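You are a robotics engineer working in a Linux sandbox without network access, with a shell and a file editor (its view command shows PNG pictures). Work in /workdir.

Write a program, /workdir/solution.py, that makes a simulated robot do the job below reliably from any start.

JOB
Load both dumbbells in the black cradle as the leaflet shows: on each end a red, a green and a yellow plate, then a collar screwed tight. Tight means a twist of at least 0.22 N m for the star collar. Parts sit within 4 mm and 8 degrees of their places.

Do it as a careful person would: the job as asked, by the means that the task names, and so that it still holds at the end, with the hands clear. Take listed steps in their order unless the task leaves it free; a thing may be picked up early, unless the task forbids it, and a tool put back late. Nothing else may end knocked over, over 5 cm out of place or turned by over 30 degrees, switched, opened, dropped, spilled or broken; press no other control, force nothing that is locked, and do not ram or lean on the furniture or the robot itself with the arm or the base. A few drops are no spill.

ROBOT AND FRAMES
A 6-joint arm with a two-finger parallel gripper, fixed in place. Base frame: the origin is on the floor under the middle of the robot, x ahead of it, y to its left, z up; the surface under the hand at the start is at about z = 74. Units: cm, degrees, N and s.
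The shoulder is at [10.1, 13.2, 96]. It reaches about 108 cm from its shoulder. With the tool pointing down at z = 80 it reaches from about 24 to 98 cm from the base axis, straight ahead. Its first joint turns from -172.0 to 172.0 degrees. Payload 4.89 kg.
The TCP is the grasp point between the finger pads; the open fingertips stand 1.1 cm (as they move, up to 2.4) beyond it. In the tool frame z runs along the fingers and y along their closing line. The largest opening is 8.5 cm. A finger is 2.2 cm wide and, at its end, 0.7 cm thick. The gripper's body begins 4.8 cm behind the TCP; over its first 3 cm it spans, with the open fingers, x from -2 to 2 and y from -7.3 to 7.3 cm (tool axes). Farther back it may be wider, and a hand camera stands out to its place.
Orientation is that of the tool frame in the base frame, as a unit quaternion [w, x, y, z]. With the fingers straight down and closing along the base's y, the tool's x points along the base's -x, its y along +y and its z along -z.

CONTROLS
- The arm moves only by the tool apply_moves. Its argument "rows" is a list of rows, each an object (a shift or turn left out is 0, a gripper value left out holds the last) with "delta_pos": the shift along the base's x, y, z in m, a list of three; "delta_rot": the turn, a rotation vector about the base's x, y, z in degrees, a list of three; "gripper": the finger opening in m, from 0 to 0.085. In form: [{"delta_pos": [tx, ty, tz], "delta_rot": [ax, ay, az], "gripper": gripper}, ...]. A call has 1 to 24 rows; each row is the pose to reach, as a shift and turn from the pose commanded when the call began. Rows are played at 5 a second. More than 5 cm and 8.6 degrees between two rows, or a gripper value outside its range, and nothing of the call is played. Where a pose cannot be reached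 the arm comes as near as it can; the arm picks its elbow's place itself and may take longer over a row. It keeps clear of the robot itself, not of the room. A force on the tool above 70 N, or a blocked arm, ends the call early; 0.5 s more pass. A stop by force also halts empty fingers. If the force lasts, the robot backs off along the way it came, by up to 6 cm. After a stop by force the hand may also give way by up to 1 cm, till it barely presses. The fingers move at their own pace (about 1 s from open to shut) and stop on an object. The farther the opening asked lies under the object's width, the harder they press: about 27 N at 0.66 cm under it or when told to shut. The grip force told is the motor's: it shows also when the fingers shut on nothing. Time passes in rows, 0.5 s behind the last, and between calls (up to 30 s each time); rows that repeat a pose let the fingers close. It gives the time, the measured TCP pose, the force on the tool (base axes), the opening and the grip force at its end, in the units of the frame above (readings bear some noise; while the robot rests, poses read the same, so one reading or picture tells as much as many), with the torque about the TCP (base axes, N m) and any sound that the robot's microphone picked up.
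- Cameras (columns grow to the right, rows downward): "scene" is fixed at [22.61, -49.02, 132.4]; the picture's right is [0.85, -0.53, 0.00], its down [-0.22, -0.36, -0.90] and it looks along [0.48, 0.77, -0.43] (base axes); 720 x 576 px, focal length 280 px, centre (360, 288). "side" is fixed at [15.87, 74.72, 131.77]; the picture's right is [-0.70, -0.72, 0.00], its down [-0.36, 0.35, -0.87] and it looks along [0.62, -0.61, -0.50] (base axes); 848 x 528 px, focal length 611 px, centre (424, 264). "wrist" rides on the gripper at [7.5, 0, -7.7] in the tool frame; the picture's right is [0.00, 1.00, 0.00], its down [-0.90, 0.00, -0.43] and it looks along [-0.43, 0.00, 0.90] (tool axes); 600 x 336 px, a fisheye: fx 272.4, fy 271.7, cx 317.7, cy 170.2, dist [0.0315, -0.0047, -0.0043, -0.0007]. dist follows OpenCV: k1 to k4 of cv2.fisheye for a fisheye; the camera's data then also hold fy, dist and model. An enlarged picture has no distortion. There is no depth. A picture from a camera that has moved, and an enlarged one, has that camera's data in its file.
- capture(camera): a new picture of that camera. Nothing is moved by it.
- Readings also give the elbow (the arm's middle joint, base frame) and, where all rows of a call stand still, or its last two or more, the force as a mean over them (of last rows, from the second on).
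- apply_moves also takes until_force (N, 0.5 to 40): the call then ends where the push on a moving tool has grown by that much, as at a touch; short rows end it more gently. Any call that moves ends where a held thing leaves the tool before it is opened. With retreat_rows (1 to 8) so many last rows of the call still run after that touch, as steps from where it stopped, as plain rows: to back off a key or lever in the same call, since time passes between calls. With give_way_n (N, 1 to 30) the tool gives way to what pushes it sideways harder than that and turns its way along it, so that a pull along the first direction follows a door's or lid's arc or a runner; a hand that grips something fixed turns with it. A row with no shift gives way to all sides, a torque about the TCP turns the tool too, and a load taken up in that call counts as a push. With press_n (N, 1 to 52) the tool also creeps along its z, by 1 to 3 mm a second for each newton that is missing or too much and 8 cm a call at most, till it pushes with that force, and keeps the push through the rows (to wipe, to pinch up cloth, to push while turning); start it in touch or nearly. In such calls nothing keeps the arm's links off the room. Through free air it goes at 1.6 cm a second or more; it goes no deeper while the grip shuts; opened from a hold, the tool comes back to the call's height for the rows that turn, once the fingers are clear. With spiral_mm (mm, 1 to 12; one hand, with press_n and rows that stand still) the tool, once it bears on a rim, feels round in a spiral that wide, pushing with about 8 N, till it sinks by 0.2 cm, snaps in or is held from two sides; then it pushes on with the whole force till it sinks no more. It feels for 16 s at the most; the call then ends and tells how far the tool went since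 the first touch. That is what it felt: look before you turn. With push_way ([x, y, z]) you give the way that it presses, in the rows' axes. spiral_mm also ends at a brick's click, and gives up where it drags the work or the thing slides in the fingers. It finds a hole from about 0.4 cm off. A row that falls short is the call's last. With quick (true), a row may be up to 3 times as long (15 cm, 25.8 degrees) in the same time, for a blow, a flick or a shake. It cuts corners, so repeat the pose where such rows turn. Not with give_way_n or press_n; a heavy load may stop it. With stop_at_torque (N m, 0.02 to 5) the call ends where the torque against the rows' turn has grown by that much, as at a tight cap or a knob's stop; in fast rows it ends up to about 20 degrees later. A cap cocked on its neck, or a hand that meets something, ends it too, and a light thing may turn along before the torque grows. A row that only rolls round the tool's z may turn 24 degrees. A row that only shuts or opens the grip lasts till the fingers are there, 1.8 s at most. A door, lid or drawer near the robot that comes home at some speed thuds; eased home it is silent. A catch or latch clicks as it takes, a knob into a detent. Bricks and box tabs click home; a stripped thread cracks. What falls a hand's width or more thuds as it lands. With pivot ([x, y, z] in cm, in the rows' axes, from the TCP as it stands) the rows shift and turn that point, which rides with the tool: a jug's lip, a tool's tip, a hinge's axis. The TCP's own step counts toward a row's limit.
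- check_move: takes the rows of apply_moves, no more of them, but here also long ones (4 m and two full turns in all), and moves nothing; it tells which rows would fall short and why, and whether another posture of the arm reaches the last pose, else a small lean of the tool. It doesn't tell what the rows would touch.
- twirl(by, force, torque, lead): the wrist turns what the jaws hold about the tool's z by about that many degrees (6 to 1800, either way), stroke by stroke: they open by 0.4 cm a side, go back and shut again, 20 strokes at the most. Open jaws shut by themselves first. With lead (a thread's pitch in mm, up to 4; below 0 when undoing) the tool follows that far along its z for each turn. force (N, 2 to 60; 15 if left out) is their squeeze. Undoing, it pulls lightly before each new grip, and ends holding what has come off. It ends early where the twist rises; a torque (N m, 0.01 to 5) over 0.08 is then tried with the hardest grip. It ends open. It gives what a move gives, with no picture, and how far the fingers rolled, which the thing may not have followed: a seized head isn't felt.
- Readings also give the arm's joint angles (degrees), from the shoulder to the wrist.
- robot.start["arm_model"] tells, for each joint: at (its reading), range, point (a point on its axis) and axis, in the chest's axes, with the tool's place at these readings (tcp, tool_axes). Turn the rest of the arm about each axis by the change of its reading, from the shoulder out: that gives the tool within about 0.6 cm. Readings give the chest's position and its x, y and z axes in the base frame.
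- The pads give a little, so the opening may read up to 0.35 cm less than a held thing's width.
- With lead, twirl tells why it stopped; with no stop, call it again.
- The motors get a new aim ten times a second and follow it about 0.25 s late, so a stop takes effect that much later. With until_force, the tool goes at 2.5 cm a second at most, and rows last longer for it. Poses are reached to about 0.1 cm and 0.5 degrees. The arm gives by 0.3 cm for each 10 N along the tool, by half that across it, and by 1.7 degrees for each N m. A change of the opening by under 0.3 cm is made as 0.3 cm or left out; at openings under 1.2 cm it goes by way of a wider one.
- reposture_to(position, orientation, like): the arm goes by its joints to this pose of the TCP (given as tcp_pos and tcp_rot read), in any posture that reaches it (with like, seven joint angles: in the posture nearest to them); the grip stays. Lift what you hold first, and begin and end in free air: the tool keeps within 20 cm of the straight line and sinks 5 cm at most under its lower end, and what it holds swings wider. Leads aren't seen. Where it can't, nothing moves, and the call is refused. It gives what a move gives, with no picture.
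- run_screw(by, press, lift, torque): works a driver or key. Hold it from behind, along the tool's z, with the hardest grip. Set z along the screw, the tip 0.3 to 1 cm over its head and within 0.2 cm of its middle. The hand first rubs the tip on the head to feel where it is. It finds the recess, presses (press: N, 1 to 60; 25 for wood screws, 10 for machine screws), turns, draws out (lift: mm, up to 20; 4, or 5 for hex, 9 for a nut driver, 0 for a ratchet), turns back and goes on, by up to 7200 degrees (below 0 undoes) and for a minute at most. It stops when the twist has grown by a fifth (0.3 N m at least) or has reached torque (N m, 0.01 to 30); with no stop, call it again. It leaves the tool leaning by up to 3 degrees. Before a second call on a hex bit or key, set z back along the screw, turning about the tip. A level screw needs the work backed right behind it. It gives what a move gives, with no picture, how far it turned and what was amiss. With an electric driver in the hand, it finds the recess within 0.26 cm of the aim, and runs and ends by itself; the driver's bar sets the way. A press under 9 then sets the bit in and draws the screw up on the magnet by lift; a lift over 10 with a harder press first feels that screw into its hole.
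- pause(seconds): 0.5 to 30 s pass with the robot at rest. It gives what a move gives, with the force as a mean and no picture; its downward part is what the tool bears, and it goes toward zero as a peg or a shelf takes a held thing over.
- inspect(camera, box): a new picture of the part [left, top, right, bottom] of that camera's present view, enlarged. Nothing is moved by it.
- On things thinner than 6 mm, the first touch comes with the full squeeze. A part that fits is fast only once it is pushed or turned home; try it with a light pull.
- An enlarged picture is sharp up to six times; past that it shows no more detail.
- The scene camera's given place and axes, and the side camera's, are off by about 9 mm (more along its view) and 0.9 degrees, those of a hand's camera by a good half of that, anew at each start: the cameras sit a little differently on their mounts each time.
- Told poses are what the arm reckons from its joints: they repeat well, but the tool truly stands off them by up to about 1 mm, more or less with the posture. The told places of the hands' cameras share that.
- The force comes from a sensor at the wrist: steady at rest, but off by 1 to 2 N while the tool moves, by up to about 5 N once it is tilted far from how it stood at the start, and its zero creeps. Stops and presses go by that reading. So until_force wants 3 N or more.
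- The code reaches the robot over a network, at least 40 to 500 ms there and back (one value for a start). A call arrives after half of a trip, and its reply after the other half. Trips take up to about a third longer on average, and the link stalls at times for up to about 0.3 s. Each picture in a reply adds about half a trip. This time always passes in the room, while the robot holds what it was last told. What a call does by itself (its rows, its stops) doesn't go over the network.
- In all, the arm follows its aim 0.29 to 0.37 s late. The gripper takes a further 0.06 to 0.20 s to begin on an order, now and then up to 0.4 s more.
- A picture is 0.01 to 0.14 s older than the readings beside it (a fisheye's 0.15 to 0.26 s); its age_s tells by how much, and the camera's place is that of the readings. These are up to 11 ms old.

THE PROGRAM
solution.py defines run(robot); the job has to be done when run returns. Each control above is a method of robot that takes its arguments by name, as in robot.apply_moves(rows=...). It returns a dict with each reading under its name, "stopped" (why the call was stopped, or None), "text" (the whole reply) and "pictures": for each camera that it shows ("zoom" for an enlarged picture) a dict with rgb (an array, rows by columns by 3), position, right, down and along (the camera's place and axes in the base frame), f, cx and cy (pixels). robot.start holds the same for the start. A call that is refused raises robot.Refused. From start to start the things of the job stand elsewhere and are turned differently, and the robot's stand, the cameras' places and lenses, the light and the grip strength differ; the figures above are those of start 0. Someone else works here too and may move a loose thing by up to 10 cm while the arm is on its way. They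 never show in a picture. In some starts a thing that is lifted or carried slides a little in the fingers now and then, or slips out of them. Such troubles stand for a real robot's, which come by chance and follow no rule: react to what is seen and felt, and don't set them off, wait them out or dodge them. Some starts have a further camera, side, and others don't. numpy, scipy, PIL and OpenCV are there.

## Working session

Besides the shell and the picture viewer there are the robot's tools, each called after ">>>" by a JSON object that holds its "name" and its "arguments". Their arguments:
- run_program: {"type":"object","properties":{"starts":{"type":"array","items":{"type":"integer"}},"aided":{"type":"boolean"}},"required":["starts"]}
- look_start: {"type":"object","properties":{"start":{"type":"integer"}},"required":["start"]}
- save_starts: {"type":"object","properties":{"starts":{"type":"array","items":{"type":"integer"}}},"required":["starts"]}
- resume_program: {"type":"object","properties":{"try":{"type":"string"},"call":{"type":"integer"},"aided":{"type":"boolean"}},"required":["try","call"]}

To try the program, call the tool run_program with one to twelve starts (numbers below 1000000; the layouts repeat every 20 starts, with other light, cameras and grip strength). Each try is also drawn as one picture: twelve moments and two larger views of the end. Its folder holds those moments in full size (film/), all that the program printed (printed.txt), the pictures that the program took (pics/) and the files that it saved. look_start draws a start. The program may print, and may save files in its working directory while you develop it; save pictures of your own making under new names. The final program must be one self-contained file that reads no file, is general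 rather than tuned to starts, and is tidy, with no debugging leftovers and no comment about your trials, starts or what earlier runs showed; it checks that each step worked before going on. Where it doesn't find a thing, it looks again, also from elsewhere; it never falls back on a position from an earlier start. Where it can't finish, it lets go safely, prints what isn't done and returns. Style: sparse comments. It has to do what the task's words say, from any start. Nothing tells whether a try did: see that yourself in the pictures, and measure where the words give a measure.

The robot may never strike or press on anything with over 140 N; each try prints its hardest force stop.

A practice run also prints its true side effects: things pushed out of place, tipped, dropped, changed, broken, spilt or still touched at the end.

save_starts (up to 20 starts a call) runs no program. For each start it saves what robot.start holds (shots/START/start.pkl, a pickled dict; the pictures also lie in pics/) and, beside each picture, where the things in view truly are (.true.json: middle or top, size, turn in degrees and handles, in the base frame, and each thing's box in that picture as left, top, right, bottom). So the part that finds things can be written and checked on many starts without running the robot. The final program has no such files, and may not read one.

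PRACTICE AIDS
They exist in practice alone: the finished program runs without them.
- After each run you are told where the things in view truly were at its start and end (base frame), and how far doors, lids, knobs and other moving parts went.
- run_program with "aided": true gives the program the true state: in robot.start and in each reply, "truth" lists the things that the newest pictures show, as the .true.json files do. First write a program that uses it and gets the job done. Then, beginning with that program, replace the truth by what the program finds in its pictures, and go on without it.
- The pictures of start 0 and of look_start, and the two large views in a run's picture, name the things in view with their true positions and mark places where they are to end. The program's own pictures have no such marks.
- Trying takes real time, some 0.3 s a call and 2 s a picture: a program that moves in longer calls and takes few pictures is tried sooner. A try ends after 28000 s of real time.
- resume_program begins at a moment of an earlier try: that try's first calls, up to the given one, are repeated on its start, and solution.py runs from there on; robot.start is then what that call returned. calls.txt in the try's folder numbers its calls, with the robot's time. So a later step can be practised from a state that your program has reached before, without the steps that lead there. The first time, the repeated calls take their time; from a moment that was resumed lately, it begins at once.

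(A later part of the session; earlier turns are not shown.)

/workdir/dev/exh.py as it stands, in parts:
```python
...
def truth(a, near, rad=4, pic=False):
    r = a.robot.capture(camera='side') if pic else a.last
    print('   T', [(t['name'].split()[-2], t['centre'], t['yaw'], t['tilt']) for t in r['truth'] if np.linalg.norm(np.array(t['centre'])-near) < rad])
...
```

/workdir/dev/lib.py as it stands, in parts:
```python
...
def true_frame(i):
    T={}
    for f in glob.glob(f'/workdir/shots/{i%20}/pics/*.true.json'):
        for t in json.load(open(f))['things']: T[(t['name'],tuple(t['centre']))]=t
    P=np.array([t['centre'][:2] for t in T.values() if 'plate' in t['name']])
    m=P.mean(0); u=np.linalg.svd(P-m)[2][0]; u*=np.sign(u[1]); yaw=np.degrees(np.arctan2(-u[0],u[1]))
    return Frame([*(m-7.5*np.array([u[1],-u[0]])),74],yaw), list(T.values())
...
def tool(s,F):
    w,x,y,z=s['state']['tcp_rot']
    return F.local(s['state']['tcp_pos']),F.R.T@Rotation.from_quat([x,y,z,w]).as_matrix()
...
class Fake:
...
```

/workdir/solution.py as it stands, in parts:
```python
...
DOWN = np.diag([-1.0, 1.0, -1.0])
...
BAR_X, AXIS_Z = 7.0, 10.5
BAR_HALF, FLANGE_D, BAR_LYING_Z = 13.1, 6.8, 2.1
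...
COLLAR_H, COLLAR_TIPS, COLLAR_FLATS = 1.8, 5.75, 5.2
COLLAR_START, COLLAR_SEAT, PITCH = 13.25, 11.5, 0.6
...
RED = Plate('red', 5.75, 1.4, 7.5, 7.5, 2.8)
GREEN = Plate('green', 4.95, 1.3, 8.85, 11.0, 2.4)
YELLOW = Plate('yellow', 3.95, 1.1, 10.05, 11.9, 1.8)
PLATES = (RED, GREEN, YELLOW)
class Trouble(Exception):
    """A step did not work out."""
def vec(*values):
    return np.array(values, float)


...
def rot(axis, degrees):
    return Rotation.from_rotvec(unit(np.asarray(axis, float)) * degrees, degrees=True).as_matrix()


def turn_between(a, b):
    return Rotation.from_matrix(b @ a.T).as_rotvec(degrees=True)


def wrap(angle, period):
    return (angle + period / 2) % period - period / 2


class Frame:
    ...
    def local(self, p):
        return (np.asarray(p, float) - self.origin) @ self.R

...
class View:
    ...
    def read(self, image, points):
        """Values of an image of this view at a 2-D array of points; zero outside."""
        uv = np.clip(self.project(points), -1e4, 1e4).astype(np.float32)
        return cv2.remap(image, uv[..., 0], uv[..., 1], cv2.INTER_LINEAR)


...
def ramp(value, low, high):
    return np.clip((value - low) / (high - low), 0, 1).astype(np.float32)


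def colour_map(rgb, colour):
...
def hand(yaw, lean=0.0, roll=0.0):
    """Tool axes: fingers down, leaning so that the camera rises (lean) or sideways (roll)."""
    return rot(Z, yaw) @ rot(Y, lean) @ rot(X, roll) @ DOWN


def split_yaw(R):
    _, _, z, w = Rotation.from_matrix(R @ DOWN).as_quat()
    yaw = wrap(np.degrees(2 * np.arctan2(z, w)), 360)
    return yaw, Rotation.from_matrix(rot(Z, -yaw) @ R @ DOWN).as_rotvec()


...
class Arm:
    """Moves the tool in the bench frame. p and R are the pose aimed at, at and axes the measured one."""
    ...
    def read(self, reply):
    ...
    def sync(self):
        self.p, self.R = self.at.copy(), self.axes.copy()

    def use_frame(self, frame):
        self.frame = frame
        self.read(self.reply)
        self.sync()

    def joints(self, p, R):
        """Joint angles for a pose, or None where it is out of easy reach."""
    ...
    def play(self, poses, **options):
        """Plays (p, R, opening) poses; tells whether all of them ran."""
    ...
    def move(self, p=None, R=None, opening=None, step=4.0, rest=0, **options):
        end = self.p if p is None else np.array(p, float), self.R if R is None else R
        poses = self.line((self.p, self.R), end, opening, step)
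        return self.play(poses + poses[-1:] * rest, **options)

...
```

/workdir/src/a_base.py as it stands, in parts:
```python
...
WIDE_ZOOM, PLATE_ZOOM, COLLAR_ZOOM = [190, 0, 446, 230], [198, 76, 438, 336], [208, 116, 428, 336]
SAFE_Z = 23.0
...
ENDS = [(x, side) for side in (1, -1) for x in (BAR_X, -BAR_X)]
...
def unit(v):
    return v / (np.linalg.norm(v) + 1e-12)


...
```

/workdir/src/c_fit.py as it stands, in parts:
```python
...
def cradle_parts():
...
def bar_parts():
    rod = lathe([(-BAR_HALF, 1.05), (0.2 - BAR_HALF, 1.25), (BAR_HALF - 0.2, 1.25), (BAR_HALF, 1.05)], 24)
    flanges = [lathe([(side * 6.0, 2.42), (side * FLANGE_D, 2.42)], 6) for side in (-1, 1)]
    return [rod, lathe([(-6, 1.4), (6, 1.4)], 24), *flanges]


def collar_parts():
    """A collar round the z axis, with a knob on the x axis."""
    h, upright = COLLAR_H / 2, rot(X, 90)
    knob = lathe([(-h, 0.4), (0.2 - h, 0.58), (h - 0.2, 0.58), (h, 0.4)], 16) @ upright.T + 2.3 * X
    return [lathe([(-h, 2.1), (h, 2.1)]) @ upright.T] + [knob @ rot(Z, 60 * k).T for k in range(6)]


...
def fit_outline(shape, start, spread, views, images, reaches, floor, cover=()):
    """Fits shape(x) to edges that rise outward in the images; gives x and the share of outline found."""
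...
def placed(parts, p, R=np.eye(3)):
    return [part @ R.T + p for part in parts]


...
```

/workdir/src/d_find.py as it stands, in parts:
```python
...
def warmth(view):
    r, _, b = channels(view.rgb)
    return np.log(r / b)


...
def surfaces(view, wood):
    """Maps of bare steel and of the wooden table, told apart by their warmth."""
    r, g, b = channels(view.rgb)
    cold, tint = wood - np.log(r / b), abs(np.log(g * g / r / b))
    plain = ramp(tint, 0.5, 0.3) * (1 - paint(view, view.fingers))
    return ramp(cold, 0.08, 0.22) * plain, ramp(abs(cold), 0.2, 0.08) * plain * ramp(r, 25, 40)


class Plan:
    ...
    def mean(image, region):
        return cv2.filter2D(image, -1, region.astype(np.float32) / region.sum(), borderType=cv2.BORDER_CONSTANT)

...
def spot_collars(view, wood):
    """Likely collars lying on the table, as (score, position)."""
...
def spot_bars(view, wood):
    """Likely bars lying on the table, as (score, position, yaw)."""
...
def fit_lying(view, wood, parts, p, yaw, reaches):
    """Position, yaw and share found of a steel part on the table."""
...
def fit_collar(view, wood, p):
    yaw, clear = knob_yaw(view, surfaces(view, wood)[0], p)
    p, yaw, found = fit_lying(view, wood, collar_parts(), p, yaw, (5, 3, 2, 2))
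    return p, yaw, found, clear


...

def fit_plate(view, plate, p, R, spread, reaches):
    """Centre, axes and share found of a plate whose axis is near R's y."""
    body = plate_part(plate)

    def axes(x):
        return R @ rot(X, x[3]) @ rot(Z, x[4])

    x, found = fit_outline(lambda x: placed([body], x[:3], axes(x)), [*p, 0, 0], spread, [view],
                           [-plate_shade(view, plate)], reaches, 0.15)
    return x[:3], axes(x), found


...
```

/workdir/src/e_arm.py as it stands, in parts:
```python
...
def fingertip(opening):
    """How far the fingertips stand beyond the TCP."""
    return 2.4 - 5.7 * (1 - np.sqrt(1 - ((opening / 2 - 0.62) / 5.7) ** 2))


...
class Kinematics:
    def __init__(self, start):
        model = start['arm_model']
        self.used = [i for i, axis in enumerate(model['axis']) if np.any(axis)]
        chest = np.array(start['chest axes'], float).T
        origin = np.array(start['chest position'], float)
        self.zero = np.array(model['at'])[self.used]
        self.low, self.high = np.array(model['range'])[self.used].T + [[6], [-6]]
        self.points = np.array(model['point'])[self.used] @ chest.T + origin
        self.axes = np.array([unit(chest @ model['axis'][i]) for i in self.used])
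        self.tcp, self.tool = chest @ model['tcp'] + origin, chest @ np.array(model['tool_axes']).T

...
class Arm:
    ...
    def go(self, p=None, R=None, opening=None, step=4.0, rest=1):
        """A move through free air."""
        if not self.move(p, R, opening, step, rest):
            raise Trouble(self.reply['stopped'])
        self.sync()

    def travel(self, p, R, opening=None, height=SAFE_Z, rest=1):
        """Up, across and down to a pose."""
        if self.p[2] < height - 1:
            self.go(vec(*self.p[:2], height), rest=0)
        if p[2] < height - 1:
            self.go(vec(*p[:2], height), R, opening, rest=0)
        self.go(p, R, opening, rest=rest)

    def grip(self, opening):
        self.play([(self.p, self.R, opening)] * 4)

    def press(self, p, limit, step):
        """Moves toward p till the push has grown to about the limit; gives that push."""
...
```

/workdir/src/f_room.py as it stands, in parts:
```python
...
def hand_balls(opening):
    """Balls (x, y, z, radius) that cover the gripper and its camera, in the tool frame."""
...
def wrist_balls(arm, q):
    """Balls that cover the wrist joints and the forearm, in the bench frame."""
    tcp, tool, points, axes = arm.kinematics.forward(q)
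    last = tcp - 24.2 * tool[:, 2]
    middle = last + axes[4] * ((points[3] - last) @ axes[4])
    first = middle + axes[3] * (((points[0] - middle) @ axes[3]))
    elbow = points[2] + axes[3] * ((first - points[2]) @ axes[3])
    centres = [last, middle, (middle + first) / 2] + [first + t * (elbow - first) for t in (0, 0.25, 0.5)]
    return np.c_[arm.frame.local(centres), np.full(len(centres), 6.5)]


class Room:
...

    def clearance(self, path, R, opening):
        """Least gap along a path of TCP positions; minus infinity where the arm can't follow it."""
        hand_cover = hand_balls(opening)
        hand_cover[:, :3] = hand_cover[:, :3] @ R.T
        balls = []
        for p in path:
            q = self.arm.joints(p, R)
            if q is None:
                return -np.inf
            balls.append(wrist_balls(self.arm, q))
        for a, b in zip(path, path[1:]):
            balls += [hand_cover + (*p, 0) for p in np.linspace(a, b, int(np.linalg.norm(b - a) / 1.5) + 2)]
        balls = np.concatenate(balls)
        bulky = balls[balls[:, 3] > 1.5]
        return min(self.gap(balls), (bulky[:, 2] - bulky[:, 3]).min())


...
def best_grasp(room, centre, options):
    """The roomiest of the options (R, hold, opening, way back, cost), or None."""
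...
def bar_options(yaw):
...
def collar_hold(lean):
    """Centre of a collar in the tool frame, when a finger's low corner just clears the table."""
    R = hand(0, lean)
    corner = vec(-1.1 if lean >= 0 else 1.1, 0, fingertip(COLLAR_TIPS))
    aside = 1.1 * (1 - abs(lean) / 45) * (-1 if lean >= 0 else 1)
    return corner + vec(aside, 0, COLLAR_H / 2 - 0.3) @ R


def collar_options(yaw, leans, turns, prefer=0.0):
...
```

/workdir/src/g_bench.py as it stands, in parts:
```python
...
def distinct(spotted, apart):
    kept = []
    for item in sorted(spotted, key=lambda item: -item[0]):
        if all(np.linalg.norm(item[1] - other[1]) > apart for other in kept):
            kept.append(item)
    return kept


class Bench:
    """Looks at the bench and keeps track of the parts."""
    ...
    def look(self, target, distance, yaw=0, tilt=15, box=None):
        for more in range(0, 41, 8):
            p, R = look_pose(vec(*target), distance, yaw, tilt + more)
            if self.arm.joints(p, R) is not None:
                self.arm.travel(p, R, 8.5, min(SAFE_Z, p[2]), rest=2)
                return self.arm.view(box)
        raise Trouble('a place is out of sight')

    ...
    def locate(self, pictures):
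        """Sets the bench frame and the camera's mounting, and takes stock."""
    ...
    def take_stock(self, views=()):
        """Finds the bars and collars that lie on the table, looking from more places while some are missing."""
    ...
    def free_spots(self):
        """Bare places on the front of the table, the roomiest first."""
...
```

```bash
cd /workdir && cat >> src/g_bench.py <<'E'
E
python3 - <<'E'
p='/workdir/src/g_bench.py'; s=open(p).read().rstrip()+'''

    def refind_collar(self, view, k):
        """Looks for collar k round its last place; gives its position and yaw, or None."""
        old, others = self.lying_collars[k], self.lying_collars[:k] + self.lying_collars[k + 1:]
        spots = [p for _, p in spot_collars(view, self.wood)
                 if np.linalg.norm(p - old) < 14 and all(np.linalg.norm(p - other) > 3 for other in others)]
        for p in sorted(spots, key=lambda p: np.linalg.norm(p - old)):
            p, yaw, found, clear = fit_collar(view, self.wood, p)
            note('collar', p, yaw, found, clear)  #dbg
            if found > 0.4 and clear > 0.1:
                self.lying_collars[k] = p
                return p, yaw
        return None

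    def refind_bar(self, view):
        """Looks for the next bar round its last place; gives its position and yaw, or None."""
        old = self.lying_bars[0][0]
        for _, p, yaw in distinct(spot_bars(view, self.wood), 10):
            if np.linalg.norm(p - old) < 14:
                p, yaw, found = fit_lying(view, self.wood, bar_parts(), p, yaw, (7, 5, 3, 2, 2))
                note('bar', p, yaw, found)  #dbg
                if found > 0.5:
                    self.lying_bars[0] = p, yaw
                    return p, yaw
        return None

    def bar_offset(self, x):
        """How far the bar in the cradle at x lies off its middle, or None if it does not lie there."""
        view = self.look((x, 0, AXIS_Z), 24, tilt=8)
        image = ramp(warmth(view), self.wood - 0.4, self.wood + 0.03)
        ends = [box((0, side * 10.5, 0), (3, 6, 3)) for side in (-1, 1)]
        fit, found = fit_outline(lambda v: placed(bar_parts(), (v[0], v[1], AXIS_Z), rot(Z, v[2])), [x, 0, 0],
                                 [0.5, 2, 2], [view], [image], (14, 9, 6, 4, 3, 2), 0.15, cradle_parts())
        note('cradled', x, fit, found)  #dbg
        return fit[1] if found > 0.35 and abs(fit[0] - x) < 0.4 and abs(fit[1]) < 0.5 else None

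    def stacks(self, side):
        """How far out each plate on this side sits, by bar and plate; None for one that is not there."""
        view, seen = self.look((0, side * 9.5, AXIS_Z), 30, tilt=12, box=WIDE_ZOOM), {}
        for x in (BAR_X, -BAR_X):
            for plate in self.loaded[x, side]:
                p = spot_on_bar(view, plate, x, side)
                p, _, found = fit_plate(view, plate, p, np.eye(3), [0.3, 0.5, 0.1, 2, 2], (8, 5, 3, 2))
                seen[x, plate] = side * p[1] if found > 0.4 else None
                note('stack', x, side, plate.colour, p, found)  #dbg
        return seen


'''
s=s.replace("        ends = [box((0, side * 10.5, 0), (3, 6, 3)) for side in (-1, 1)]\n","")
open(p,'w').write(s)
p='/workdir/src/d_find.py'; s=open(p).read()
s=s.replace('''def fit_plate(view''','''def spot_on_bar(view, plate, x, side):
    """The place along a bar's end where a plate's colour shows most."""
    arc, ys = np.radians(np.arange(-60, 40, 4.0)), side * np.arange(6, 14, 0.1)
    rim = np.c_[np.sin(arc), 0 * arc, np.cos(arc)] * plate.radius + (x, 0, AXIS_Z - 0.1)
    seen = view.read(colour_map(view.rgb, plate.colour), rim + ys[:, None, None] * Y).mean(1)
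    return vec(x, ys[ndimage.uniform_filter1d(seen, int(plate.thick * 10) | 1).argmax()], AXIS_Z - 0.1)


def fit_plate(view''')
open(p,'w').write(s)
E
cat > src/h_job.py <<'E'
# ---------------------------------------------------------------- the job

SEARCH = [np.zeros(3)] + [r * rot(Y, a) @ Z for r, first, apart in ((0.2, 0, 60), (0.4, 15, 30))
                          for a in range(first, 360, apart)]


def collar_hand(side, turn):
    """Tool axes for a collar on a bar's end: leaning outward, and turned about the bar toward the robot."""
    return rot(Y, -turn) @ hand(-90 * side, -45)


def plate_hold(plate, R):
    """Centre of a plate in the tool frame, hanging straight under the middle of the pads."""
    return vec(0, 0, 0.9) - (plate.tips + 1.5) * Z @ R


class Job:
    def __init__(self, robot):
        self.arm = Arm(robot)
        self.bench = Bench(self.arm)

    def attempt(self, name, step, *args):
        for _ in range(4):
            try:
                note('STEP', name, args)  #dbg
                return step(*args)
            except Trouble as trouble:
                reason = trouble
                note('TROUBLE', name, trouble)  #dbg
                self.let_go()
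        raise Trouble(f'{name}: {reason}')

    def let_go(self):
        """Opens the fingers a little and rises clear."""
        arm = self.arm
        arm.sync()
        arm.grip(min(arm.opening + 1.0, 8.5))
        arm.move(arm.p - 4 * arm.R[:, 2], step=2)
        if arm.p[2] < SAFE_Z:
            arm.move(vec(*arm.p[:2], SAFE_Z), rest=1)
        arm.sync()

    def take(self, p, R, widths):
        """Goes down round a part and shuts the fingers on it."""
        arm = self.arm
        arm.go(R=R)
        push = arm.press(p, 9, 0.5)
        if np.linalg.norm(arm.p - p) > 0.3:
            raise Trouble('something is in the way of the fingers')
        arm.grip(0)
        note('take', push, arm.opening, arm.force)  #dbg
        self.holding(widths)

    def holding(self, widths):
        if not widths[0] < self.arm.opening < widths[1]:
            raise Trouble('the part is not in the fingers')

    def slide_on(self, side, depth, enough):
        """Feels a held ring onto a bar's tip, trying round about while it meets the tip's face."""
        arm, start = self.arm, self.arm.p.copy()
        for offset in SEARCH:
            arm.go(start + offset)
            push = arm.press(start + offset - side * depth * Y, 5.5, 0.12)
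            gone = side * (start[1] - arm.at[1])
            note('slide_on', offset, push, gone, enough, arm.force)  #dbg
            if gone > enough:
                return
            arm.go(arm.p + side * (gone - 0.2) * Y)
        raise Trouble('the bore did not find the bar')

    # ------------------------------------------------------------ bars

    def cradle_bar(self, x):
        arm, bench = self.arm, self.bench
        if not bench.lying_bars:
            bench.take_stock()
        if not bench.lying_bars:
            raise Trouble('no bar was found')
        p, yaw = bench.lying_bars[0]
        seen = bench.refind_bar(bench.look(p, 30, wrap(yaw, 180)))
        if seen is None:
            bench.lying_bars = []
            raise Trouble('the bar is not where it was')
        p, yaw = seen
        grasp = best_grasp(bench.room(p), p, bar_options(yaw))
        if grasp is None:
            raise Trouble('no room to take the bar')
        note('grasp', grasp.p, split_yaw(grasp.R), grasp.opening, grasp.worth)  #dbg
        arm.travel(grasp.near, grasp.R, grasp.opening, rest=2)
        now, now_yaw, found = fit_lying(arm.view(), bench.wood, bar_parts(), p, yaw, (6, 4, 3, 2))
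        note('bar again', now, now_yaw, found)  #dbg
        if found < 0.4 or np.linalg.norm(now - p) > 0.6:
            raise Trouble('the bar has been moved')
        self.take(grasp.p, grasp.R, (2.3, 3.1))
        bench.lying_bars.pop(0)
        arm.go(arm.p + 14 * Z, step=3, rest=2)
        hold = self.bar_in_hand(grasp.hold)
        R = hand(90 * np.sign(split_yaw(grasp.R)[0]))
        target = vec(x, 0, AXIS_Z) - R @ hold
        arm.go(target + 5 * Z, R, step=3, rest=2)
        arm.go(target + 3.5 * Z, rest=2)
        self.bar_in_hand(hold)  #dbg
        for along in (0, 0.4, -0.4, 0.8, -0.8, 1.3, -1.3):
            arm.go(target + (0, along, 1.9))
            push = arm.press(target + (0, along, -0.7), 5, 0.2)
            note('lowered', along, push, arm.at - target, arm.force, arm.torque)  #dbg
            if arm.at[2] < target[2] + 0.45:
                break
            arm.go(arm.p + 0.8 * Z)
        self.holding((2.3, 3.1))
        arm.grip(5.5)
        arm.go(arm.p + 7 * Z)
        if bench.bar_offset(x) is None:
            raise Trouble('the bar does not lie in the cradle')
        bench.cradled.append(x)

    def bar_in_hand(self, hold):
        """Middle of the held bar in the tool frame."""
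        arm, view = self.arm, self.arm.view()
        image, along = ramp(warmth(view), self.bench.wood - 0.4, self.bench.wood + 0.03), rot(Z, 90)

        def shape(v):
            return placed(bar_parts(), arm.at + arm.axes @ (v[0], 0, v[1]),
                          arm.axes @ rot(Y, v[2]) @ along @ rot(Y, v[3]))

        fit, found = fit_outline(shape, [hold[0], hold[2], 0, 0], [0.7, 0.3, 3, 15], [view], [image],
                                 (16, 10, 6, 4, 3, 2), 0.15)
        note('bar in hand', fit, found, hold, truth=(arm, 'bar'))  #dbg
        return vec(fit[0], 0, fit[1]) if found > 0.4 else hold

    # ------------------------------------------------------------ plates

    def plan_plate(self, plate, centre, end):
        """The least tilt of the hand that serves both the rack and the bar."""
        room, seat = self.bench.room(centre), vec(end[0], end[1] * plate.release, AXIS_Z)
        before, best = vec(end[0], end[1] * 15.2, AXIS_Z), (-np.inf, None)
        for tilt in range(12, 43, 5):
            R = hand(0, -tilt)
            path = [centre, vec(*centre[:2], 13 + plate.radius), vec(*before[:2], 13 + plate.radius), before]
            path = [p - R @ plate_hold(plate, R) for p in path]
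            body = room.clearance([path[-1], seat - R @ plate_hold(plate, R)], R, plate.thick + 0.7, 1.5)
            gap = min(room.clearance(path, R, 3.0), body, 0.5)
            if gap > best[0] + 0.05:
                best = gap, R
        note('plate plan', centre, best[0], None if best[1] is None else split_yaw(best[1]))  #dbg
        return best[1]

    def fetch_plate(self, plate, end):
        arm, bench = self.arm, self.bench
        choices = [(np.sign(p[1]) != end[1], abs(p[1]), k) for k, (kind, p) in enumerate(bench.racked) if kind == plate]
        if not choices:
            raise Trouble(f'no {plate.colour} plate was found')
        k = min(choices)[-1]
        centre = bench.racked[k][1]
        R = self.plan_plate(plate, centre, end)
        if R is None:
            raise Trouble('the plate is out of reach')
        hold = plate_hold(plate, R)
        arm.travel(vec(*centre[:2], 12.5 + plate.radius - 3) - R @ hold, R, 3.0, 20, rest=2)
        now, axes, found = fit_plate(arm.view(), plate, centre, np.eye(3), [0.7, 0.7, 0.05, 3, 2], (9, 6, 4, 3, 2))
        note('racked', centre, now, turn_between(np.eye(3), axes), found)  #dbg
        if found < 0.4:
            bench.racked.pop(k)
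            raise Trouble('the plate is not where it was')
        arm.go(now + (plate.radius - plate.tips + 1.5) * Z - R @ hold)
        self.take(now - R @ hold, R, (plate.thick - 0.4, plate.thick + 0.3))
        bench.racked.pop(k)
        arm.go(vec(*now[:2], 13 + plate.radius) - R @ hold, step=3)
        return hold

    def load_plate(self, plate, end):
        arm, (x, side) = self.arm, end
        hold = self.fetch_plate(plate, end)
        start = BAR_HALF + 0.8 + plate.thick / 2
        goal, R = vec(x, side * start, AXIS_Z), arm.R
        if arm.p[1] * side < 0:
            arm.go(vec(*arm.p[:2], 17.5 + plate.radius) - (R @ hold)[2] * Z)
        arm.go(vec(*(goal + side * 0.6 * Y - R @ hold)[:2], arm.p[2]), step=3, rest=0)
        arm.go(goal + side * 0.6 * Y - R @ hold, step=3, rest=2)
        centre, axes, found = fit_plate(arm.view(PLATE_ZOOM), plate, arm.at + arm.axes @ hold, arm.axes,
                                        [1, 0.2, 1, 1, 1], (30, 20, 12, 8, 5, 3, 2))
        note('plate in hand', (centre - arm.at) @ arm.axes, hold, turn_between(arm.axes, axes), found, arm.force, truth=(arm, 'plate'))  #dbg
        self.holding((plate.thick - 0.4, plate.thick + 0.3))
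        if found < 0.4:
            centre = arm.at + arm.axes @ hold
        arm.go(arm.p + goal - centre)
        y = arm.p[1]
        self.slide_on(side, 1.9, 1.45)
        limit = start - plate.release + (0.6 if plate is RED else 0)
        push = arm.press(vec(arm.p[0], y - side * limit, arm.p[2]), 11, 0.3)
        reached = start - side * (y - arm.at[1])
        note('home', push, reached, arm.force, truth=(arm, 'plate'))  #dbg
        self.holding((plate.thick - 0.4, plate.thick + 0.3))
        if push > 3:
            arm.move(arm.p + side * push / 70 * Y)
        arm.grip(plate.thick + 0.7)
        arm.go(arm.p + (plate.radius - plate.tips + 2.5) * Z, step=2)
        self.bench.loaded[end].append(plate)

    def push_home(self, plate, end, force=11):
        """Pushes a plate along the bar with a fingertip on either side of the bar."""
        arm, (x, side) = self.arm, end
        for tilt in range(12, 45, 8):
            R = rot(Y, -tilt) @ hand(-90 * side, -30)
            origin = vec(x, 0, AXIS_Z) + rot(Y, -tilt) @ (0.4 * Z) - R @ (-1.1, 0, 2.3)
            start = origin + side * 14.3 * Y
            if arm.joints(vec(*start[:2], 21), R) is not None:
                break
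        arm.travel(start, R, 3.2, 21)
        face = plate.seat + plate.thick / 2
        push = arm.press(origin + side * (face - 0.8) * Y, force, 0.3)
        note('pushed', push, side * (arm.at - origin)[1] - face, arm.force)  #dbg
        arm.go(vec(arm.p[0], start[1], arm.p[2]), step=2)

    def load_side(self, plate, side):
        ends = [(BAR_X, side), (-BAR_X, side)]
        for end in ends:
            self.attempt(f'{plate.colour} plate', self.load_plate, plate, end)
        for end in ends[::-1] if plate is not RED else ():
            self.attempt(f'{plate.colour} plate', self.push_home, plate, end)
        self.bench.stacks(side)

    # ------------------------------------------------------------ collars

    def fetch_collar(self, k, options):
        """Takes collar k off the table; gives its centre in the tool frame."""
        arm, bench = self.arm, self.bench
        seen = bench.refind_collar(bench.look(bench.lying_collars[k], 30, tilt=8), k)
        if seen is None:
            bench.take_stock()
            raise Trouble('the collar is not where it was')
        p, yaw = seen
        grasp = best_grasp(bench.room(p), p, options(yaw))
        if grasp is None:
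            raise Trouble('no room to take the collar')
        note('grasp', grasp.p, split_yaw(grasp.R), grasp.near - grasp.p, grasp.worth)  #dbg
        arm.travel(grasp.near, grasp.R, grasp.opening, rest=2)
        now, now_yaw, found, clear = fit_collar(arm.view(), bench.wood, p)
        note('collar again', now, now_yaw, found, clear)  #dbg
        if found < 0.4 or np.linalg.norm(now - p) > 0.6 or abs(wrap(now_yaw - yaw, 60)) > 8:
            raise Trouble('the collar has been moved')
        self.take(grasp.p + now - p, grasp.R, (4.8, 6.1))
        bench.lying_collars.pop(k)
        arm.go(grasp.near, step=2)
        return grasp.hold

    def fit_to_mount(self, p):
        """Whether a collar at p can be taken for mounting later, however it is turned."""
        room = self.bench.room(p, finished=True)
        grasps = (best_grasp(room, p, collar_options(yaw, [45], range(30, 360, 60))) for yaw in (0, 20, 40))
        return all(grasp is not None and grasp.worth > 0.6 for grasp in grasps)

    def bring_out_collar(self, place):
        """Moves the collar nearest to a place to an open spot."""
        arm, bench = self.arm, self.bench
        if not bench.lying_collars:
            raise Trouble('no collar was found')
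        k = int(np.argmin([np.linalg.norm(p - place) for p in bench.lying_collars]))
        spots = [p for p in bench.free_spots()[:8] if self.fit_to_mount(p)][:3]
        if not spots:
            raise Trouble('no open spot for the collar')
        hold = self.fetch_collar(k, lambda yaw: collar_options(yaw, (0, 15, -15, 30, -28, 45), range(0, 360, 30)))
        swing, room = rot(Z, -split_yaw(arm.R)[0]) @ arm.R, bench.room()
        options = [(rot(Z, yaw) @ swing, hold, 7.0, Z, abs(yaw - split_yaw(arm.R)[0]) / 600) for yaw in range(-150, 151, 30)]
        for spot in spots:
            grasp = best_grasp(room, spot, options)
            if grasp is not None:
                arm.travel(grasp.p + 2 * Z, grasp.R, height=18)
                push = arm.press(grasp.p - 0.3 * Z, 4, 0.2)
                note('set down', spot, push, arm.at - grasp.p)  #dbg
                self.holding((4.8, 6.1))
                arm.grip(7.0)
                arm.go(grasp.near)
                bench.lying_collars.append(spot)
                return
        raise Trouble('no way to set the collar down')

    def turn_range(self, end, hold):
        """From which turn of the hand about the bar to which a collar can be tightened."""
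        x, side = end
        turns = [turn for turn in range(0, 91, 5) if all(
            self.arm.joints(vec(x, side * d, z) - collar_hand(side, turn) @ hold, collar_hand(side, turn)) is not None
            for d, z in ((11, AXIS_Z), (16, AXIS_Z + 1)))]
        if len(turns) < 13:
            raise Trouble('the end of the bar is out of reach')
        return (turns[0], min(turns[-1], turns[0] + 80))[::side]

    def mount_collar(self, end):
        arm, bench, (x, side) = self.arm, self.bench, end
        stack = bench.stacks(side)
        shift = stack[x, RED] - RED.seat
        if not bench.lying_collars:
            bench.take_stock()
        if not bench.lying_collars:
            raise Trouble('no collar was found')
        k = int(np.argmax([side * p[1] for p in bench.lying_collars]))
        hold = self.fetch_collar(k, lambda yaw: collar_options(yaw, [45], range(30, 360, 60), -90 * side))
        first, last = self.turn_range(end, hold)
        R, start = collar_hand(side, first), shift + BAR_HALF + 0.6 + COLLAR_H / 2
        goal = vec(x, side * start, AXIS_Z)
        over = collar_hand(side, 40)
        arm.travel(goal + (0, side * 1.5, 8) - over @ hold, over, height=20.5)
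        arm.go(goal + side * 1.5 * Y - R @ hold, R, step=2)
        arm.go(goal - R @ hold, rest=2)
        centre = self.collar_in_hand(hold, end)
        hold = (centre - arm.at) @ arm.axes
        arm.go(arm.p + goal - centre)
        self.holding((4.8, 6.1))
        self.slide_on(side, 2.0, 0.95)
        self.screw(end, hold, first, last, shift)
        bench.tight.append(end)
        arm.go(arm.p + side * 3 * Y, step=2)
        arm.go(arm.p + (0, 0, 8), over)
        bench.stacks(side)

    def collar_in_hand(self, hold, end):
        arm, view = self.arm, self.arm.view(COLLAR_ZOOM)
        R, image = arm.axes @ rot(Y, 135) @ rot(Z, 90), 1 - surfaces(view, self.bench.wood)[0]

        def shape(v):
            return placed(collar_parts(), arm.at + arm.axes @ (v[0], v[1], v[2]), R @ rot(X, v[3]) @ rot(Z, v[4]))

        fit, found = fit_outline(shape, [*hold, 0, 0], [0.4, 0.1, 0.4, 5, 5], [view], [image], (20, 14, 9, 6, 4, 3), 0.2)
        note('collar in hand', fit, hold, found, truth=(arm, 'collar'))  #dbg
        return arm.at + arm.axes @ (fit[:3] if found > 0.4 else hold)

    def twist(self, centre):
        """Torque on the tool about the bar's axis."""
        return (self.arm.torque + np.cross((self.arm.at - centre) / 100, self.arm.force))[1]

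    def screw(self, end, hold, first, last, shift):
        """Runs a collar that stands on the thread's start home, stroke by stroke, till it is tight."""
        arm, (x, side) = self.arm, end
        centre = arm.p + arm.R @ hold
        axis, d, seat = centre * (1, 0, 1), side * centre[1], COLLAR_SEAT + shift

        def pose(turn, d, opening, sink=0.0):
            R = collar_hand(side, turn)
            return axis + (0, side * d, -sink) - R @ hold, R, opening

        def stroke(begin, d, push, sink=0.0):
            turns = np.linspace(begin, last, int(abs(last - begin) / 7.5) + 2)[1:]
            poses = [pose(t, max(d - PITCH * abs(t - begin) / 360, seat) - push, 0, sink) for t in turns]
            return poses + poses[-1:] * 3

        note('screw', d, seat, axis, first, last)  #dbg
        if not arm.play(stroke(first, d, 0.05)):
            raise Trouble(arm.reply['stopped'])
        d -= PITCH * abs(last - first) / 360
        note('started', arm.force, arm.opening, truth=(arm, 'collar'))  #dbg
        pushed = arm.force.copy()  #dbg
        arm.play([pose(last, d + 0.45, 0)] * 4)  #dbg
        note('pulled', arm.force, arm.at - arm.p, truth=(arm, 'collar'))  #dbg
        arm.play([pose(last, d + 0.1, 0)] * 2)
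        arm.grip(7.0)
        d, tight = d + 0.1, 0
        for count in range(32):
            begin = last - side * (60 if count else 30)
            sink = 0.15 if d < seat + 0.25 else 0.0
            back = [pose(t, d, 7.0) for t in np.linspace(last, begin, 9)[1:]]
            if not arm.play(back + back[-1:] + [pose(begin, d, 0)] * 2 + stroke(begin, d, 0.12, sink)):
                raise Trouble(arm.reply['stopped'])
            d = max(d - PITCH * abs(last - begin) / 360, seat)
            held, width, force = self.twist(axis), arm.opening, arm.force.copy()
            arm.grip(7.0)
            torque = side * (held - self.twist(axis))
            note('stroke', count, d, torque, width, force - arm.force, truth=(arm, 'collar'))  #dbg
            if width < 4.5:
                raise Trouble('the collar is not on the bar')
            tight = tight + 1 if torque > 0.28 and d < seat + 0.3 else 0
            if tight == 2:
                arm.view(COLLAR_ZOOM)  #dbg
                return
        raise Trouble('the collar does not come tight')

    # ------------------------------------------------------------ all of it

    def work(self, pictures):
        bench = self.bench
        bench.locate(pictures)
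        for place in list(bench.lying_collars):
            if not self.fit_to_mount(place):
                self.attempt('collar', self.bring_out_collar, place)
        for x in (BAR_X, -BAR_X):
            self.attempt('bar', self.cradle_bar, x)
        for plate in PLATES:
            for side in (1, -1):
                self.load_side(plate, side)
        for end in ENDS:
            self.attempt('collar', self.mount_collar, end)
        self.arm.travel(vec(-18, 0, 30), DOWN, 8.5)


E
cat > src/z_run.py <<'E'
def run(robot):
    robot = SPY.attach(robot)  #dbg
    job = Job(robot)
    try:
        job.work(list(robot.start['pictures'].values()))
    except Trouble as trouble:
        job.let_go()
        print(f'Not done: {trouble}')
    else:
        print('Both dumbbells are loaded and their collars are tight.')
    SPY.finish(job)  #dbg
E
python3 - <<'E'
def sub(p,a,b):
    s=open(p).read(); assert a in s,(p,a); open(p,'w').write(s.replace(a,b))
sub('/workdir/src/f_room.py','''    def clearance(self, path, R, opening):
        """Least gap along a path of TCP positions; minus infinity where the arm can't follow it."""
        hand_cover = hand_balls(opening)
''','''    def clearance(self, path, R, opening, least_ball=0.0):
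        """Least gap along a path of TCP positions; minus infinity where the arm can't follow it."""
        hand_cover = hand_balls(opening)
        hand_cover = hand_cover[hand_cover[:, 3] > least_ball]
''')
E
cat > dev/dbg.py <<'E'
import pickle as _pk, time as _time, traceback as _tb
class Spy:
    def attach(s, robot):
        s.r=robot; s.start=robot.start; s.Refused=robot.Refused; s.n=0; s.last=robot.start; s.tag=''; s.calls=0; s.log=open('log.txt','w'); s.truth=None
        _pk.dump(robot.start,open('start.pkl','wb')); return s
    def finish(s, job):
        note('END')
    def __getattr__(s,name):
        f=getattr(s.r,name)
        def g(**kw):
            r=f(**kw); s.calls+=1
            if r.get('pictures') and name in('capture','inspect'):
                d={k:v for k,v in r.items() if k!='text'}; d['state']={k:v for k,v in s.last.items() if k not in('pictures','text','arm_model')}; d['kw']=kw; d['call']=s.calls
                fr=[x for x in _tb.walk_stack(None)]; d['tag']='/'.join(x[0].f_code.co_name for x in fr[:4] if x[0].f_code.co_name not in('view','g','look'))
                arm=[x[0].f_locals['self'] for x in fr if type(x[0].f_locals.get('self')).__name__=='Arm']
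                if arm: d['cal']=(arm[0].frame.origin,arm[0].frame.yaw,arm[0].eye)
                d['pictures']={k:dict(v,rgb=cv2.imencode('.png',v['rgb'])[1]) for k,v in r['pictures'].items()}
                _pk.dump(d,open('shot_%03d.pkl'%s.n,'wb')); note('   shot',s.n,d['tag']); s.n+=1
            if 'truth' in r: s.truth=r['truth']
            if 'tcp_pos' in r: s.last=r
            st=r.get('stopped')
            if (st and 'until_force' not in kw) or r.get('sound') or (st and 'left' in st): note('   !!',st,'| sound:',r.get('sound'))
            return r
        return g
SPY=Spy()
def _f(v):
    if isinstance(v,(float,np.floating)): return '%.2f'%v
    if isinstance(v,np.ndarray): return '['+' '.join('%.2f'%x for x in v.ravel())+']'
    if isinstance(v,(list,tuple)): return '('+' '.join(_f(x) for x in v)+')'
    if isinstance(v,Plate): return v.colour
    return str(v)
def note(*a,truth=None):
    s=' '.join(_f(v) for v in a)
    if truth and SPY.truth:
        arm,name=truth
        T=[(np.linalg.norm(arm.frame.local(t['centre'])-arm.at),k) for k,t in enumerate(SPY.truth) if name in t['name']]
        if T and min(T)[0]<9:
            t=SPY.truth[min(T)[1]]; c=arm.frame.local(t['centre'])
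            s+=' T bench %s tool %s yaw %s tilt %s'%(_f(c),_f((c-arm.at)@arm.axes),t['yaw'],t['tilt'])
    print('%4d %6.1f'%(SPY.calls,SPY.last.get('clock',0)),s,file=SPY.log,flush=True)
E
cat > build.sh <<'E'
#!/bin/bash
cd /workdir
if [ "$1" = final ]; then cat src/*.py | grep -v '#dbg$' > solution.py; else cat src/[a-y]_*.py dev/dbg.py ${2:-src/z_run.py} > solution.py; fi
python3 -m py_compile solution.py && wc -l solution.py
E
chmod +x build.sh; ./build.sh; python3 -m pyflakes solution.py 2>&1 | head
cd dev && cat > t13.py <<'E'
from lib import *
# offline check of planning in every layout
for i in (2,6,9,10,16):
    job=Job(Fake(i)); arm=job.arm; arm.use_frame(true_frame(i)[0]); b=job.bench; b.leaflet=(vec(20,0,0),0)
    b.racked=[(dict(R=RED,G=GREEN,Y=YELLOW)[c],vec(7.5,s*(19.5+4.43*k),0)) for s,cs in((1,'RYGYRG'),(-1,'YGRRGY')) for k,c in enumerate(cs)]
    for pl,p in b.racked: p[2]=.6+pl.radius
    b.cradled=[7,-7]; out=[]; t=time.time()
    import lib; lib.note=lambda *a,**k: out.append('%.1f/%s'%(a[2],a[3] and round(np.degrees(a[3][1][1]))))
    for pl in PLATES:
        for end in ENDS:
            k=min([(np.sign(p[1]) != end[1], abs(p[1]), k) for k, (kind, p) in enumerate(b.racked) if kind == pl])[-1]
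            job.plan_plate(pl,b.racked[k][1],end); b.racked.pop(k); b.loaded[end].append(pl)
    print(i,out,[job.turn_range(e,collar_hold(45)) for e in ENDS],'%.1f'%(time.time()-t))
    t=time.time(); print([job.fit_to_mount(vec(x,y,.9)) for x,y in((-17,0),(-17,10),(-5,13),(-5,20),(-3,30),(-20,-30),(18,-11),(19,0))],time.time()-t)
E
python3 t13.py
```

```text
1375 solution.py
python3.13: No module named pyflakesTraceback (most recent call last):
  File "/workdir/dev/t13.py", line 13, in <module>
    print(i,out,[job.turn_range(e,collar_hold(45)) for e in ENDS],'%.1f'%(time.time()-t))
                 ~~~~~~~~~~~~~~^^^^^^^^^^^^^^^^^^^
  File "/workdir/src/h_job.py", line 285, in turn_range
    raise Trouble('the end of the bar is out of reach')
lib.Trouble: the end of the bar is out of reach
```

```bash
cd /workdir && wc -l src/*; cd dev && cat > t14.py <<'E'
from lib import *
for i in (2,6,9,10,16,1):
    job=Job(Fake(i)); arm=job.arm; arm.use_frame(true_frame(i)[0]); hold=collar_hold(45)
    for x,side in ENDS:
        print(i,x,side,*[''.join('#' if arm.joints(vec(x,side*d,z)-collar_hand(side,t)@hold,collar_hand(side,t)) is not None else '.' for t in range(-20,101,5)) for d,z in ((11,10.5),(16,11.5))])
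E
python3 t14.py
```

```text
   83 src/a_base.py
   98 src/b_view.py
  142 src/c_fit.py
  177 src/d_find.py
  161 src/e_arm.py
  105 src/f_room.py
  165 src/g_bench.py
  393 src/h_job.py
   11 src/z_run.py
 1335 total
2 7.0 1 ######################### #########################
2 -7.0 1 #######################.. #######################..
2 7.0 -1 ################......### ##############.........##
2 -7.0 -1 ###########.............# ##########...............
6 7.0 1 ....##################### .....###################.
6 -7.0 1 ######################### #########################
6 7.0 -1 ....##################### .....###################.
6 -7.0 -1 #######################.. #######################..
9 7.0 1 .....###################. ......#################..
9 -7.0 1 ######################### #########################
9 7.0 -1 ...###################### ....#####################
9 -7.0 -1 ########################. #######################..
10 7.0 1 #######################.. #######################..
10 -7.0 1 #######################.. #######################..
10 7.0 -1 .######################.. ...##############.....##.
10 -7.0 -1 #############..........## ############............#
16 7.0 1 ######################### #########################
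16 -7.0 1 ########################. ########################.
16 7.0 -1 ..##############......### ....##########.........##
16 -7.0 -1 ###########.............# ###########.............#
1 7.0 1 ######################### #########################
1 -7.0 1 ########################. ########################.
1 7.0 -1 .##################...... ..##############......###
1 -7.0 -1 ############............# ###########.............#
```

```bash
cd /workdir/dev && cat > t14.py <<'E'
from lib import *
job=Job(Fake(16)); arm=job.arm; arm.use_frame(true_frame(16)[0]); hold=collar_hold(45); k=arm.kinematics; print(k.low,k.high); k.low[-1]=-300
for x in (7,-7):
  for al in (45,):
    for t in range(-40,71,10):
        R=rot(Y,-t)@hand(90,-(90-al)); print(x,al,t,arm.joints(vec(x,-13,10.5)-R@hold,R))
E
python3 t14.py
```

```text
[-164.  -89.    8.  -60. -164. -169.] [164. 106. 158. 267. 164. 169.]
7 45 -40 None
7 45 -30 None
7 45 -20 None
7 45 -10 None
7 45 0 [ -39.62   66.54   31.3    65.31   57.   -139.5 ]
7 45 10 [ -40.96   60.34   45.05   77.36   52.08 -144.92]
7 45 20 [ -42.34   56.41   54.97   87.27   46.72 -150.39]
7 45 30 [ -43.71   53.88   62.91   95.96   40.93 -155.97]
7 45 40 [ -45.01   52.54   69.25  103.53   34.77 -161.78]
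7 45 50 [ -46.19   52.23   74.2   109.86   28.29 -168.  ]
7 45 60 [ -47.19   52.95   77.59  114.35   21.6  -175.13]
7 45 70 [ -47.94   54.24   79.61  115.57   14.75 -184.44]
-7 45 -40 [ -40.75   68.54   29.06   41.51   76.17 -121.  ]
-7 45 -30 [ -41.91   61.16   42.09   53.04   73.13 -127.19]
-7 45 -20 [ -43.25   55.45   52.24   62.86   69.55 -133.41]
-7 45 -10 [ -44.77   50.71   61.08   71.74   65.45 -139.69]
-7 45 0 [ -46.43   46.82   68.9    79.79   60.83 -146.08]
-7 45 10 [ -48.2    43.77   75.83   87.01   55.75 -152.66]
-7 45 20 [ -50.03   41.56   81.94   93.31   50.24 -159.54]
-7 45 30 [ -51.85   40.21   87.18   98.51   44.37 -166.89]
-7 45 40 [ -53.59   39.69   91.49  102.26   38.23 -175.01]
-7 45 50 [ -55.16   39.98   94.72  103.9    31.95 -184.41]
-7 45 60 [ -56.49   40.98   96.61  102.16   25.71 -196.1 ]
-7 45 70 [ -57.5    42.64   96.59   94.54   19.89 -212.03]
```

```bash
cd /workdir && sed -i 's/\[\[6\], \[-6\]\]/[[3], [-3]]/' src/e_arm.py && cd dev && cat > t14.py <<'E'
from lib import *
for i in (2,6,8,9,10,16):
    job=Job(Fake(i)); arm=job.arm; arm.use_frame(true_frame(i)[0]); b=job.bench; b.leaflet=(vec(16,0,0),0); room=b.room(finished=True)
    for x,side in ENDS:
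        o=[]
        for al in (45,60,70):
            hold=collar_hold(al) if al==45 else vec(-1.1,0,fingertip(5.2))+ .6*vec(np.sin(np.radians(al)),0,-np.cos(np.radians(al)))+ (al-45)/45*1.5*vec(-np.cos(np.radians(al)),0,-np.sin(np.radians(al)))
            s=''
            for t in range(-40,91,5):
                R=rot(Y,-t)@hand(-90*side,al-90); g=room.clearance([vec(x,side*d,10.5)-R@hold for d in (11.3,14.5)],R,7,.6)
                s+='.' if g<-99 else 'x' if g<.3 else '#'
            o.append(s[:8]+'|'+s[8:])
        print('%2d %2d %2d'%(i,x,side),*o,sep='   ')
E
python3 t14.py
```

```text
 2  7  1   ########|########xxxxxxxxxxx   ########|#########xxxxxxxxxx   ########|##########xxxxxxxxx
 2 -7  1   ########|###############xxxx   ########|###############xxx.   ########|################x..
 2  7 -1   ...#####|###########........   ..######|##############xxxxx   ..######|############xxxxxxx
 2 -7 -1   ########|#######............   ########|#############.....x   ########|#################xx
 6  7  1   ........|.#######xxxxxxxxxxx   ........|########xxxxxxxxxxx   .......#|##########xxxxxxxxx
 6 -7  1   .#######|###############xxxx   .#######|###############xxxx   .#######|################xxx
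 6  7 -1   ........|##############xxxxx   .......#|##############xxxxx   .......#|############xxxxxxx
 6 -7 -1   .#######|#################xx   .#######|################xxx   .#######|################xxx
 8  7  1   ....####|########xxxxxxxxxxx   ....####|#########xxxxxxxxxx   ....####|##########xxxxxxxxx
 8 -7  1   ########|###############xxxx   ########|###############xxxx   ########|################xxx
 8  7 -1   ........|################xxx   .......#|##############xxxxx   ......##|############xxxxxxx
 8 -7 -1   ########|##########.........   ########|#################xx   ########|################xxx
 9  7  1   ........|..#######xxxxxxxxxx   ........|.#######xxxxxxxxxxx   ........|#########xxxxxxxxxx
 9 -7  1   ..######|###############xxxx   ..######|###############xxxx   ..######|################xxx
 9  7 -1   .......#|##############xxxxx   .......#|##############xxxxx   ......##|############xxxxxxx
 9 -7 -1   ########|################xxx   ########|################xxx   ########|################xxx
10  7  1   ..######|########xxxxxxxxxxx   ..######|#########xxxxxxxxxx   ..######|##########xxxxxxxxx
10 -7  1   ########|###############xxxx   ########|###############xxxx   ########|################xxx
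10  7 -1   ......##|###############....   .....###|##############xxxxx   .....###|############xxxxxxx
10 -7 -1   ########|#########..........   ########|#################xx   ########|################xxx
16  7  1   ########|########xxxxxxxxxxx   .#######|##########xxxxxxxxx   .#######|############xxxxxxx
16 -7  1   ########|###############xxxx   ########|###############xxxx   ########|################xx.
16  7 -1   .......#|###########.......x   ......##|##############xxxxx   .....###|############xxxxxxx
16 -7 -1   ########|########...........   ########|###############....   ########|################xxx
```

```bash
cd /workdir && python3 - <<'E'
def sub(p,a,b):
    s=open(p).read(); assert a in s,(p,a); open(p,'w').write(s.replace(a,b))
sub('/workdir/src/f_room.py','''    centres = [last, middle, (middle + first) / 2] + [first + t * (elbow - first) for t in (0, 0.25, 0.5)]
    return np.c_[arm.frame.local(centres), np.full(len(centres), 6.5)]''','''    links = ((tcp - 20 * tool[:, 2], last), (last, middle), (middle, first), (first, (first + elbow) / 2))
    centres = np.concatenate([np.linspace(a, b + 1.5 * unit(b - a), 5) for a, b in links])
    return np.c_[arm.frame.local(centres), np.full(len(centres), 4.7)]''')
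sub('/workdir/dev/t14.py','(45,60,70)','(35,45,60,75)')
sub('/workdir/dev/t14.py','for x,side in ENDS','for x,side in ENDS[:1]+ENDS[2:]')
E
cd dev; python3 t14.py
```

```text
 2  7  1   ########|########xxxxxxxxxxx   ########|#########xxxxxxxxxx   ########|##########xxxxxxxxx   ########|#########xxxxxxxxxx
 2  7 -1   ...#####|#######............   ...#####|###########........   ..######|##############xxxxx   .#######|#########xxxxxxxxxx
 2 -7 -1   ########|#####..............   ########|#######............   ########|#############.....x   ########|################xxx
 6  7  1   ........|.########xxxxxxxxx.   ........|.########xxxxxxxxxx   ........|##########xxxxxxxxx   .......#|#########xxxxxxxxxx
 6  7 -1   ........|.#############.....   ........|###############xxxx   .......#|##############xxxxx   .......#|#########xxxxxxxxxx
 6 -7 -1   ########|#########..........   .#######|#################xx   .#######|################xxx   ########|################xxx
 8  7  1   ....####|########xxxxxxxxxxx   ....####|#########xxxxxxxxxx   ....####|##########xxxxxxxxx   ....####|#########xxxxxxxxxx
 8  7 -1   ........|..#######..........   ........|################xxx   .......#|##############xxxxx   ......##|#########xxxxxxxxxx
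 8 -7 -1   .#######|######.............   ########|##########.........   ########|#################xx   ########|################xxx
 9  7  1   ........|...######xxxxxxxx..   ........|..#######xxxxxxxxxx   ........|.#########xxxxxxxxx   ........|#########xxxxxxxxxx
 9  7 -1   ........|################xxx   .......#|###############xxxx   .......#|##############xxxxx   ......##|#########xxxxxxxxxx
 9 -7 -1   ########|###########.......x   ########|################xxx   ########|################xxx   ########|################xxx
10  7  1   ..######|########xxxxxxxx...   ..######|#########xxxxxxxxxx   ..######|##########xxxxxxxxx   ..######|#########xxxxxxxxxx
10  7 -1   .......#|########...........   ......##|###############....   .....###|##############xxxxx   ....####|#########xxxxxxxxxx
10 -7 -1   ########|######.............   ########|#########..........   ########|#################xx   ########|################xxx
16  7  1   ########|#######xxxxxxxxxxxx   ########|#########xxxxxxxxxx   .#######|###########xxxxxxxx   .#######|#########xxxxxxxxxx
16  7 -1   ........|.######............   .......#|###########.......x   ......##|##############xxxxx   ....####|#########xxxxxxxxxx
16 -7 -1   ########|#####..............   ########|########...........   ########|###############....   ########|################xxx
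```

```bash
cd /workdir/dev && cat > t15.py <<'E'
from lib import *
job=Job(Fake(9)); arm=job.arm; arm.use_frame(true_frame(9)[0]); b=job.bench; b.leaflet=(vec(16,0,0),0); room=b.room(finished=True); hold=collar_hold(45)
for t in (30,40,50,60,70,80):
    R=collar_hand(1,t); p=vec(7,11.3,10.5)-R@hold; q=arm.joints(p,R); B=wrist_balls(arm,q); g=[room.gap(x[None]) for x in B]; k=np.argmin(g)
    H=hand_balls(7); H[:,:3]=H[:,:3]@R.T+p; H=H[H[:,3]>.6]; h=[room.gap(x[None]) for x in H]
    print(t,q,k,B[k],'%.1f'%g[k],'| last',B[5][:3],'mid',B[10][:3],'first',B[15][:3],'hand %.1f'%min(h))
E
python3 t15.py
```

```text
30 [ 16.79  64.37  50.82 127.55 141.18 113.52] 14 [-6.9  12.87 23.69  4.7 ] 3.6 | last [-1.85 29.96 25.83] mid [-11.21  27.14  23.69] first [-7.34 14.31 23.69] hand 1.4
40 [ 17.31  64.46  56.33 143.22 144.13 112.88] 14 [-8.78 12.99 20.24  4.7 ] 1.4 | last [-4.38 29.96 24.06] mid [-13.21  27.21  20.24] first [-9.22 14.42 20.24] hand 1.5
50 [ 17.78  66.39  58.89 158.7  147.01 111.12] 14 [-9.97 13.22 16.37  4.7 ] -1.1 | last [-6.57 29.96 21.88] mid [-14.52  27.41  16.37] first [-10.43  14.65  16.37] hand 1.5
60 [ 18.18  70.04  58.26 173.92 149.64 107.97] 14 [-10.33  13.62  12.2    4.7 ] -3.5 | last [-8.33 29.96 19.35] mid [-14.98  27.78  12.2 ] first [-10.8   15.05  12.2 ] hand 1.4
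70 [ 18.48  75.25  54.09 188.56 151.8  103.26] 14 [-9.77 14.21  7.96  4.7 ] -2.9 | last [-9.64 29.96 16.55] mid [-14.49  28.33   7.96] first [-10.25  15.63   7.96] hand 1.0
80 [ 18.67  81.97  45.73 201.88 153.23  97.09] 16 [-12.68  15.06   7.18   4.7 ] -1.1 | last [-10.43  29.96  13.57] mid [-13.02  29.09   3.95] first [-8.73 16.39  3.95] hand 0.1
```

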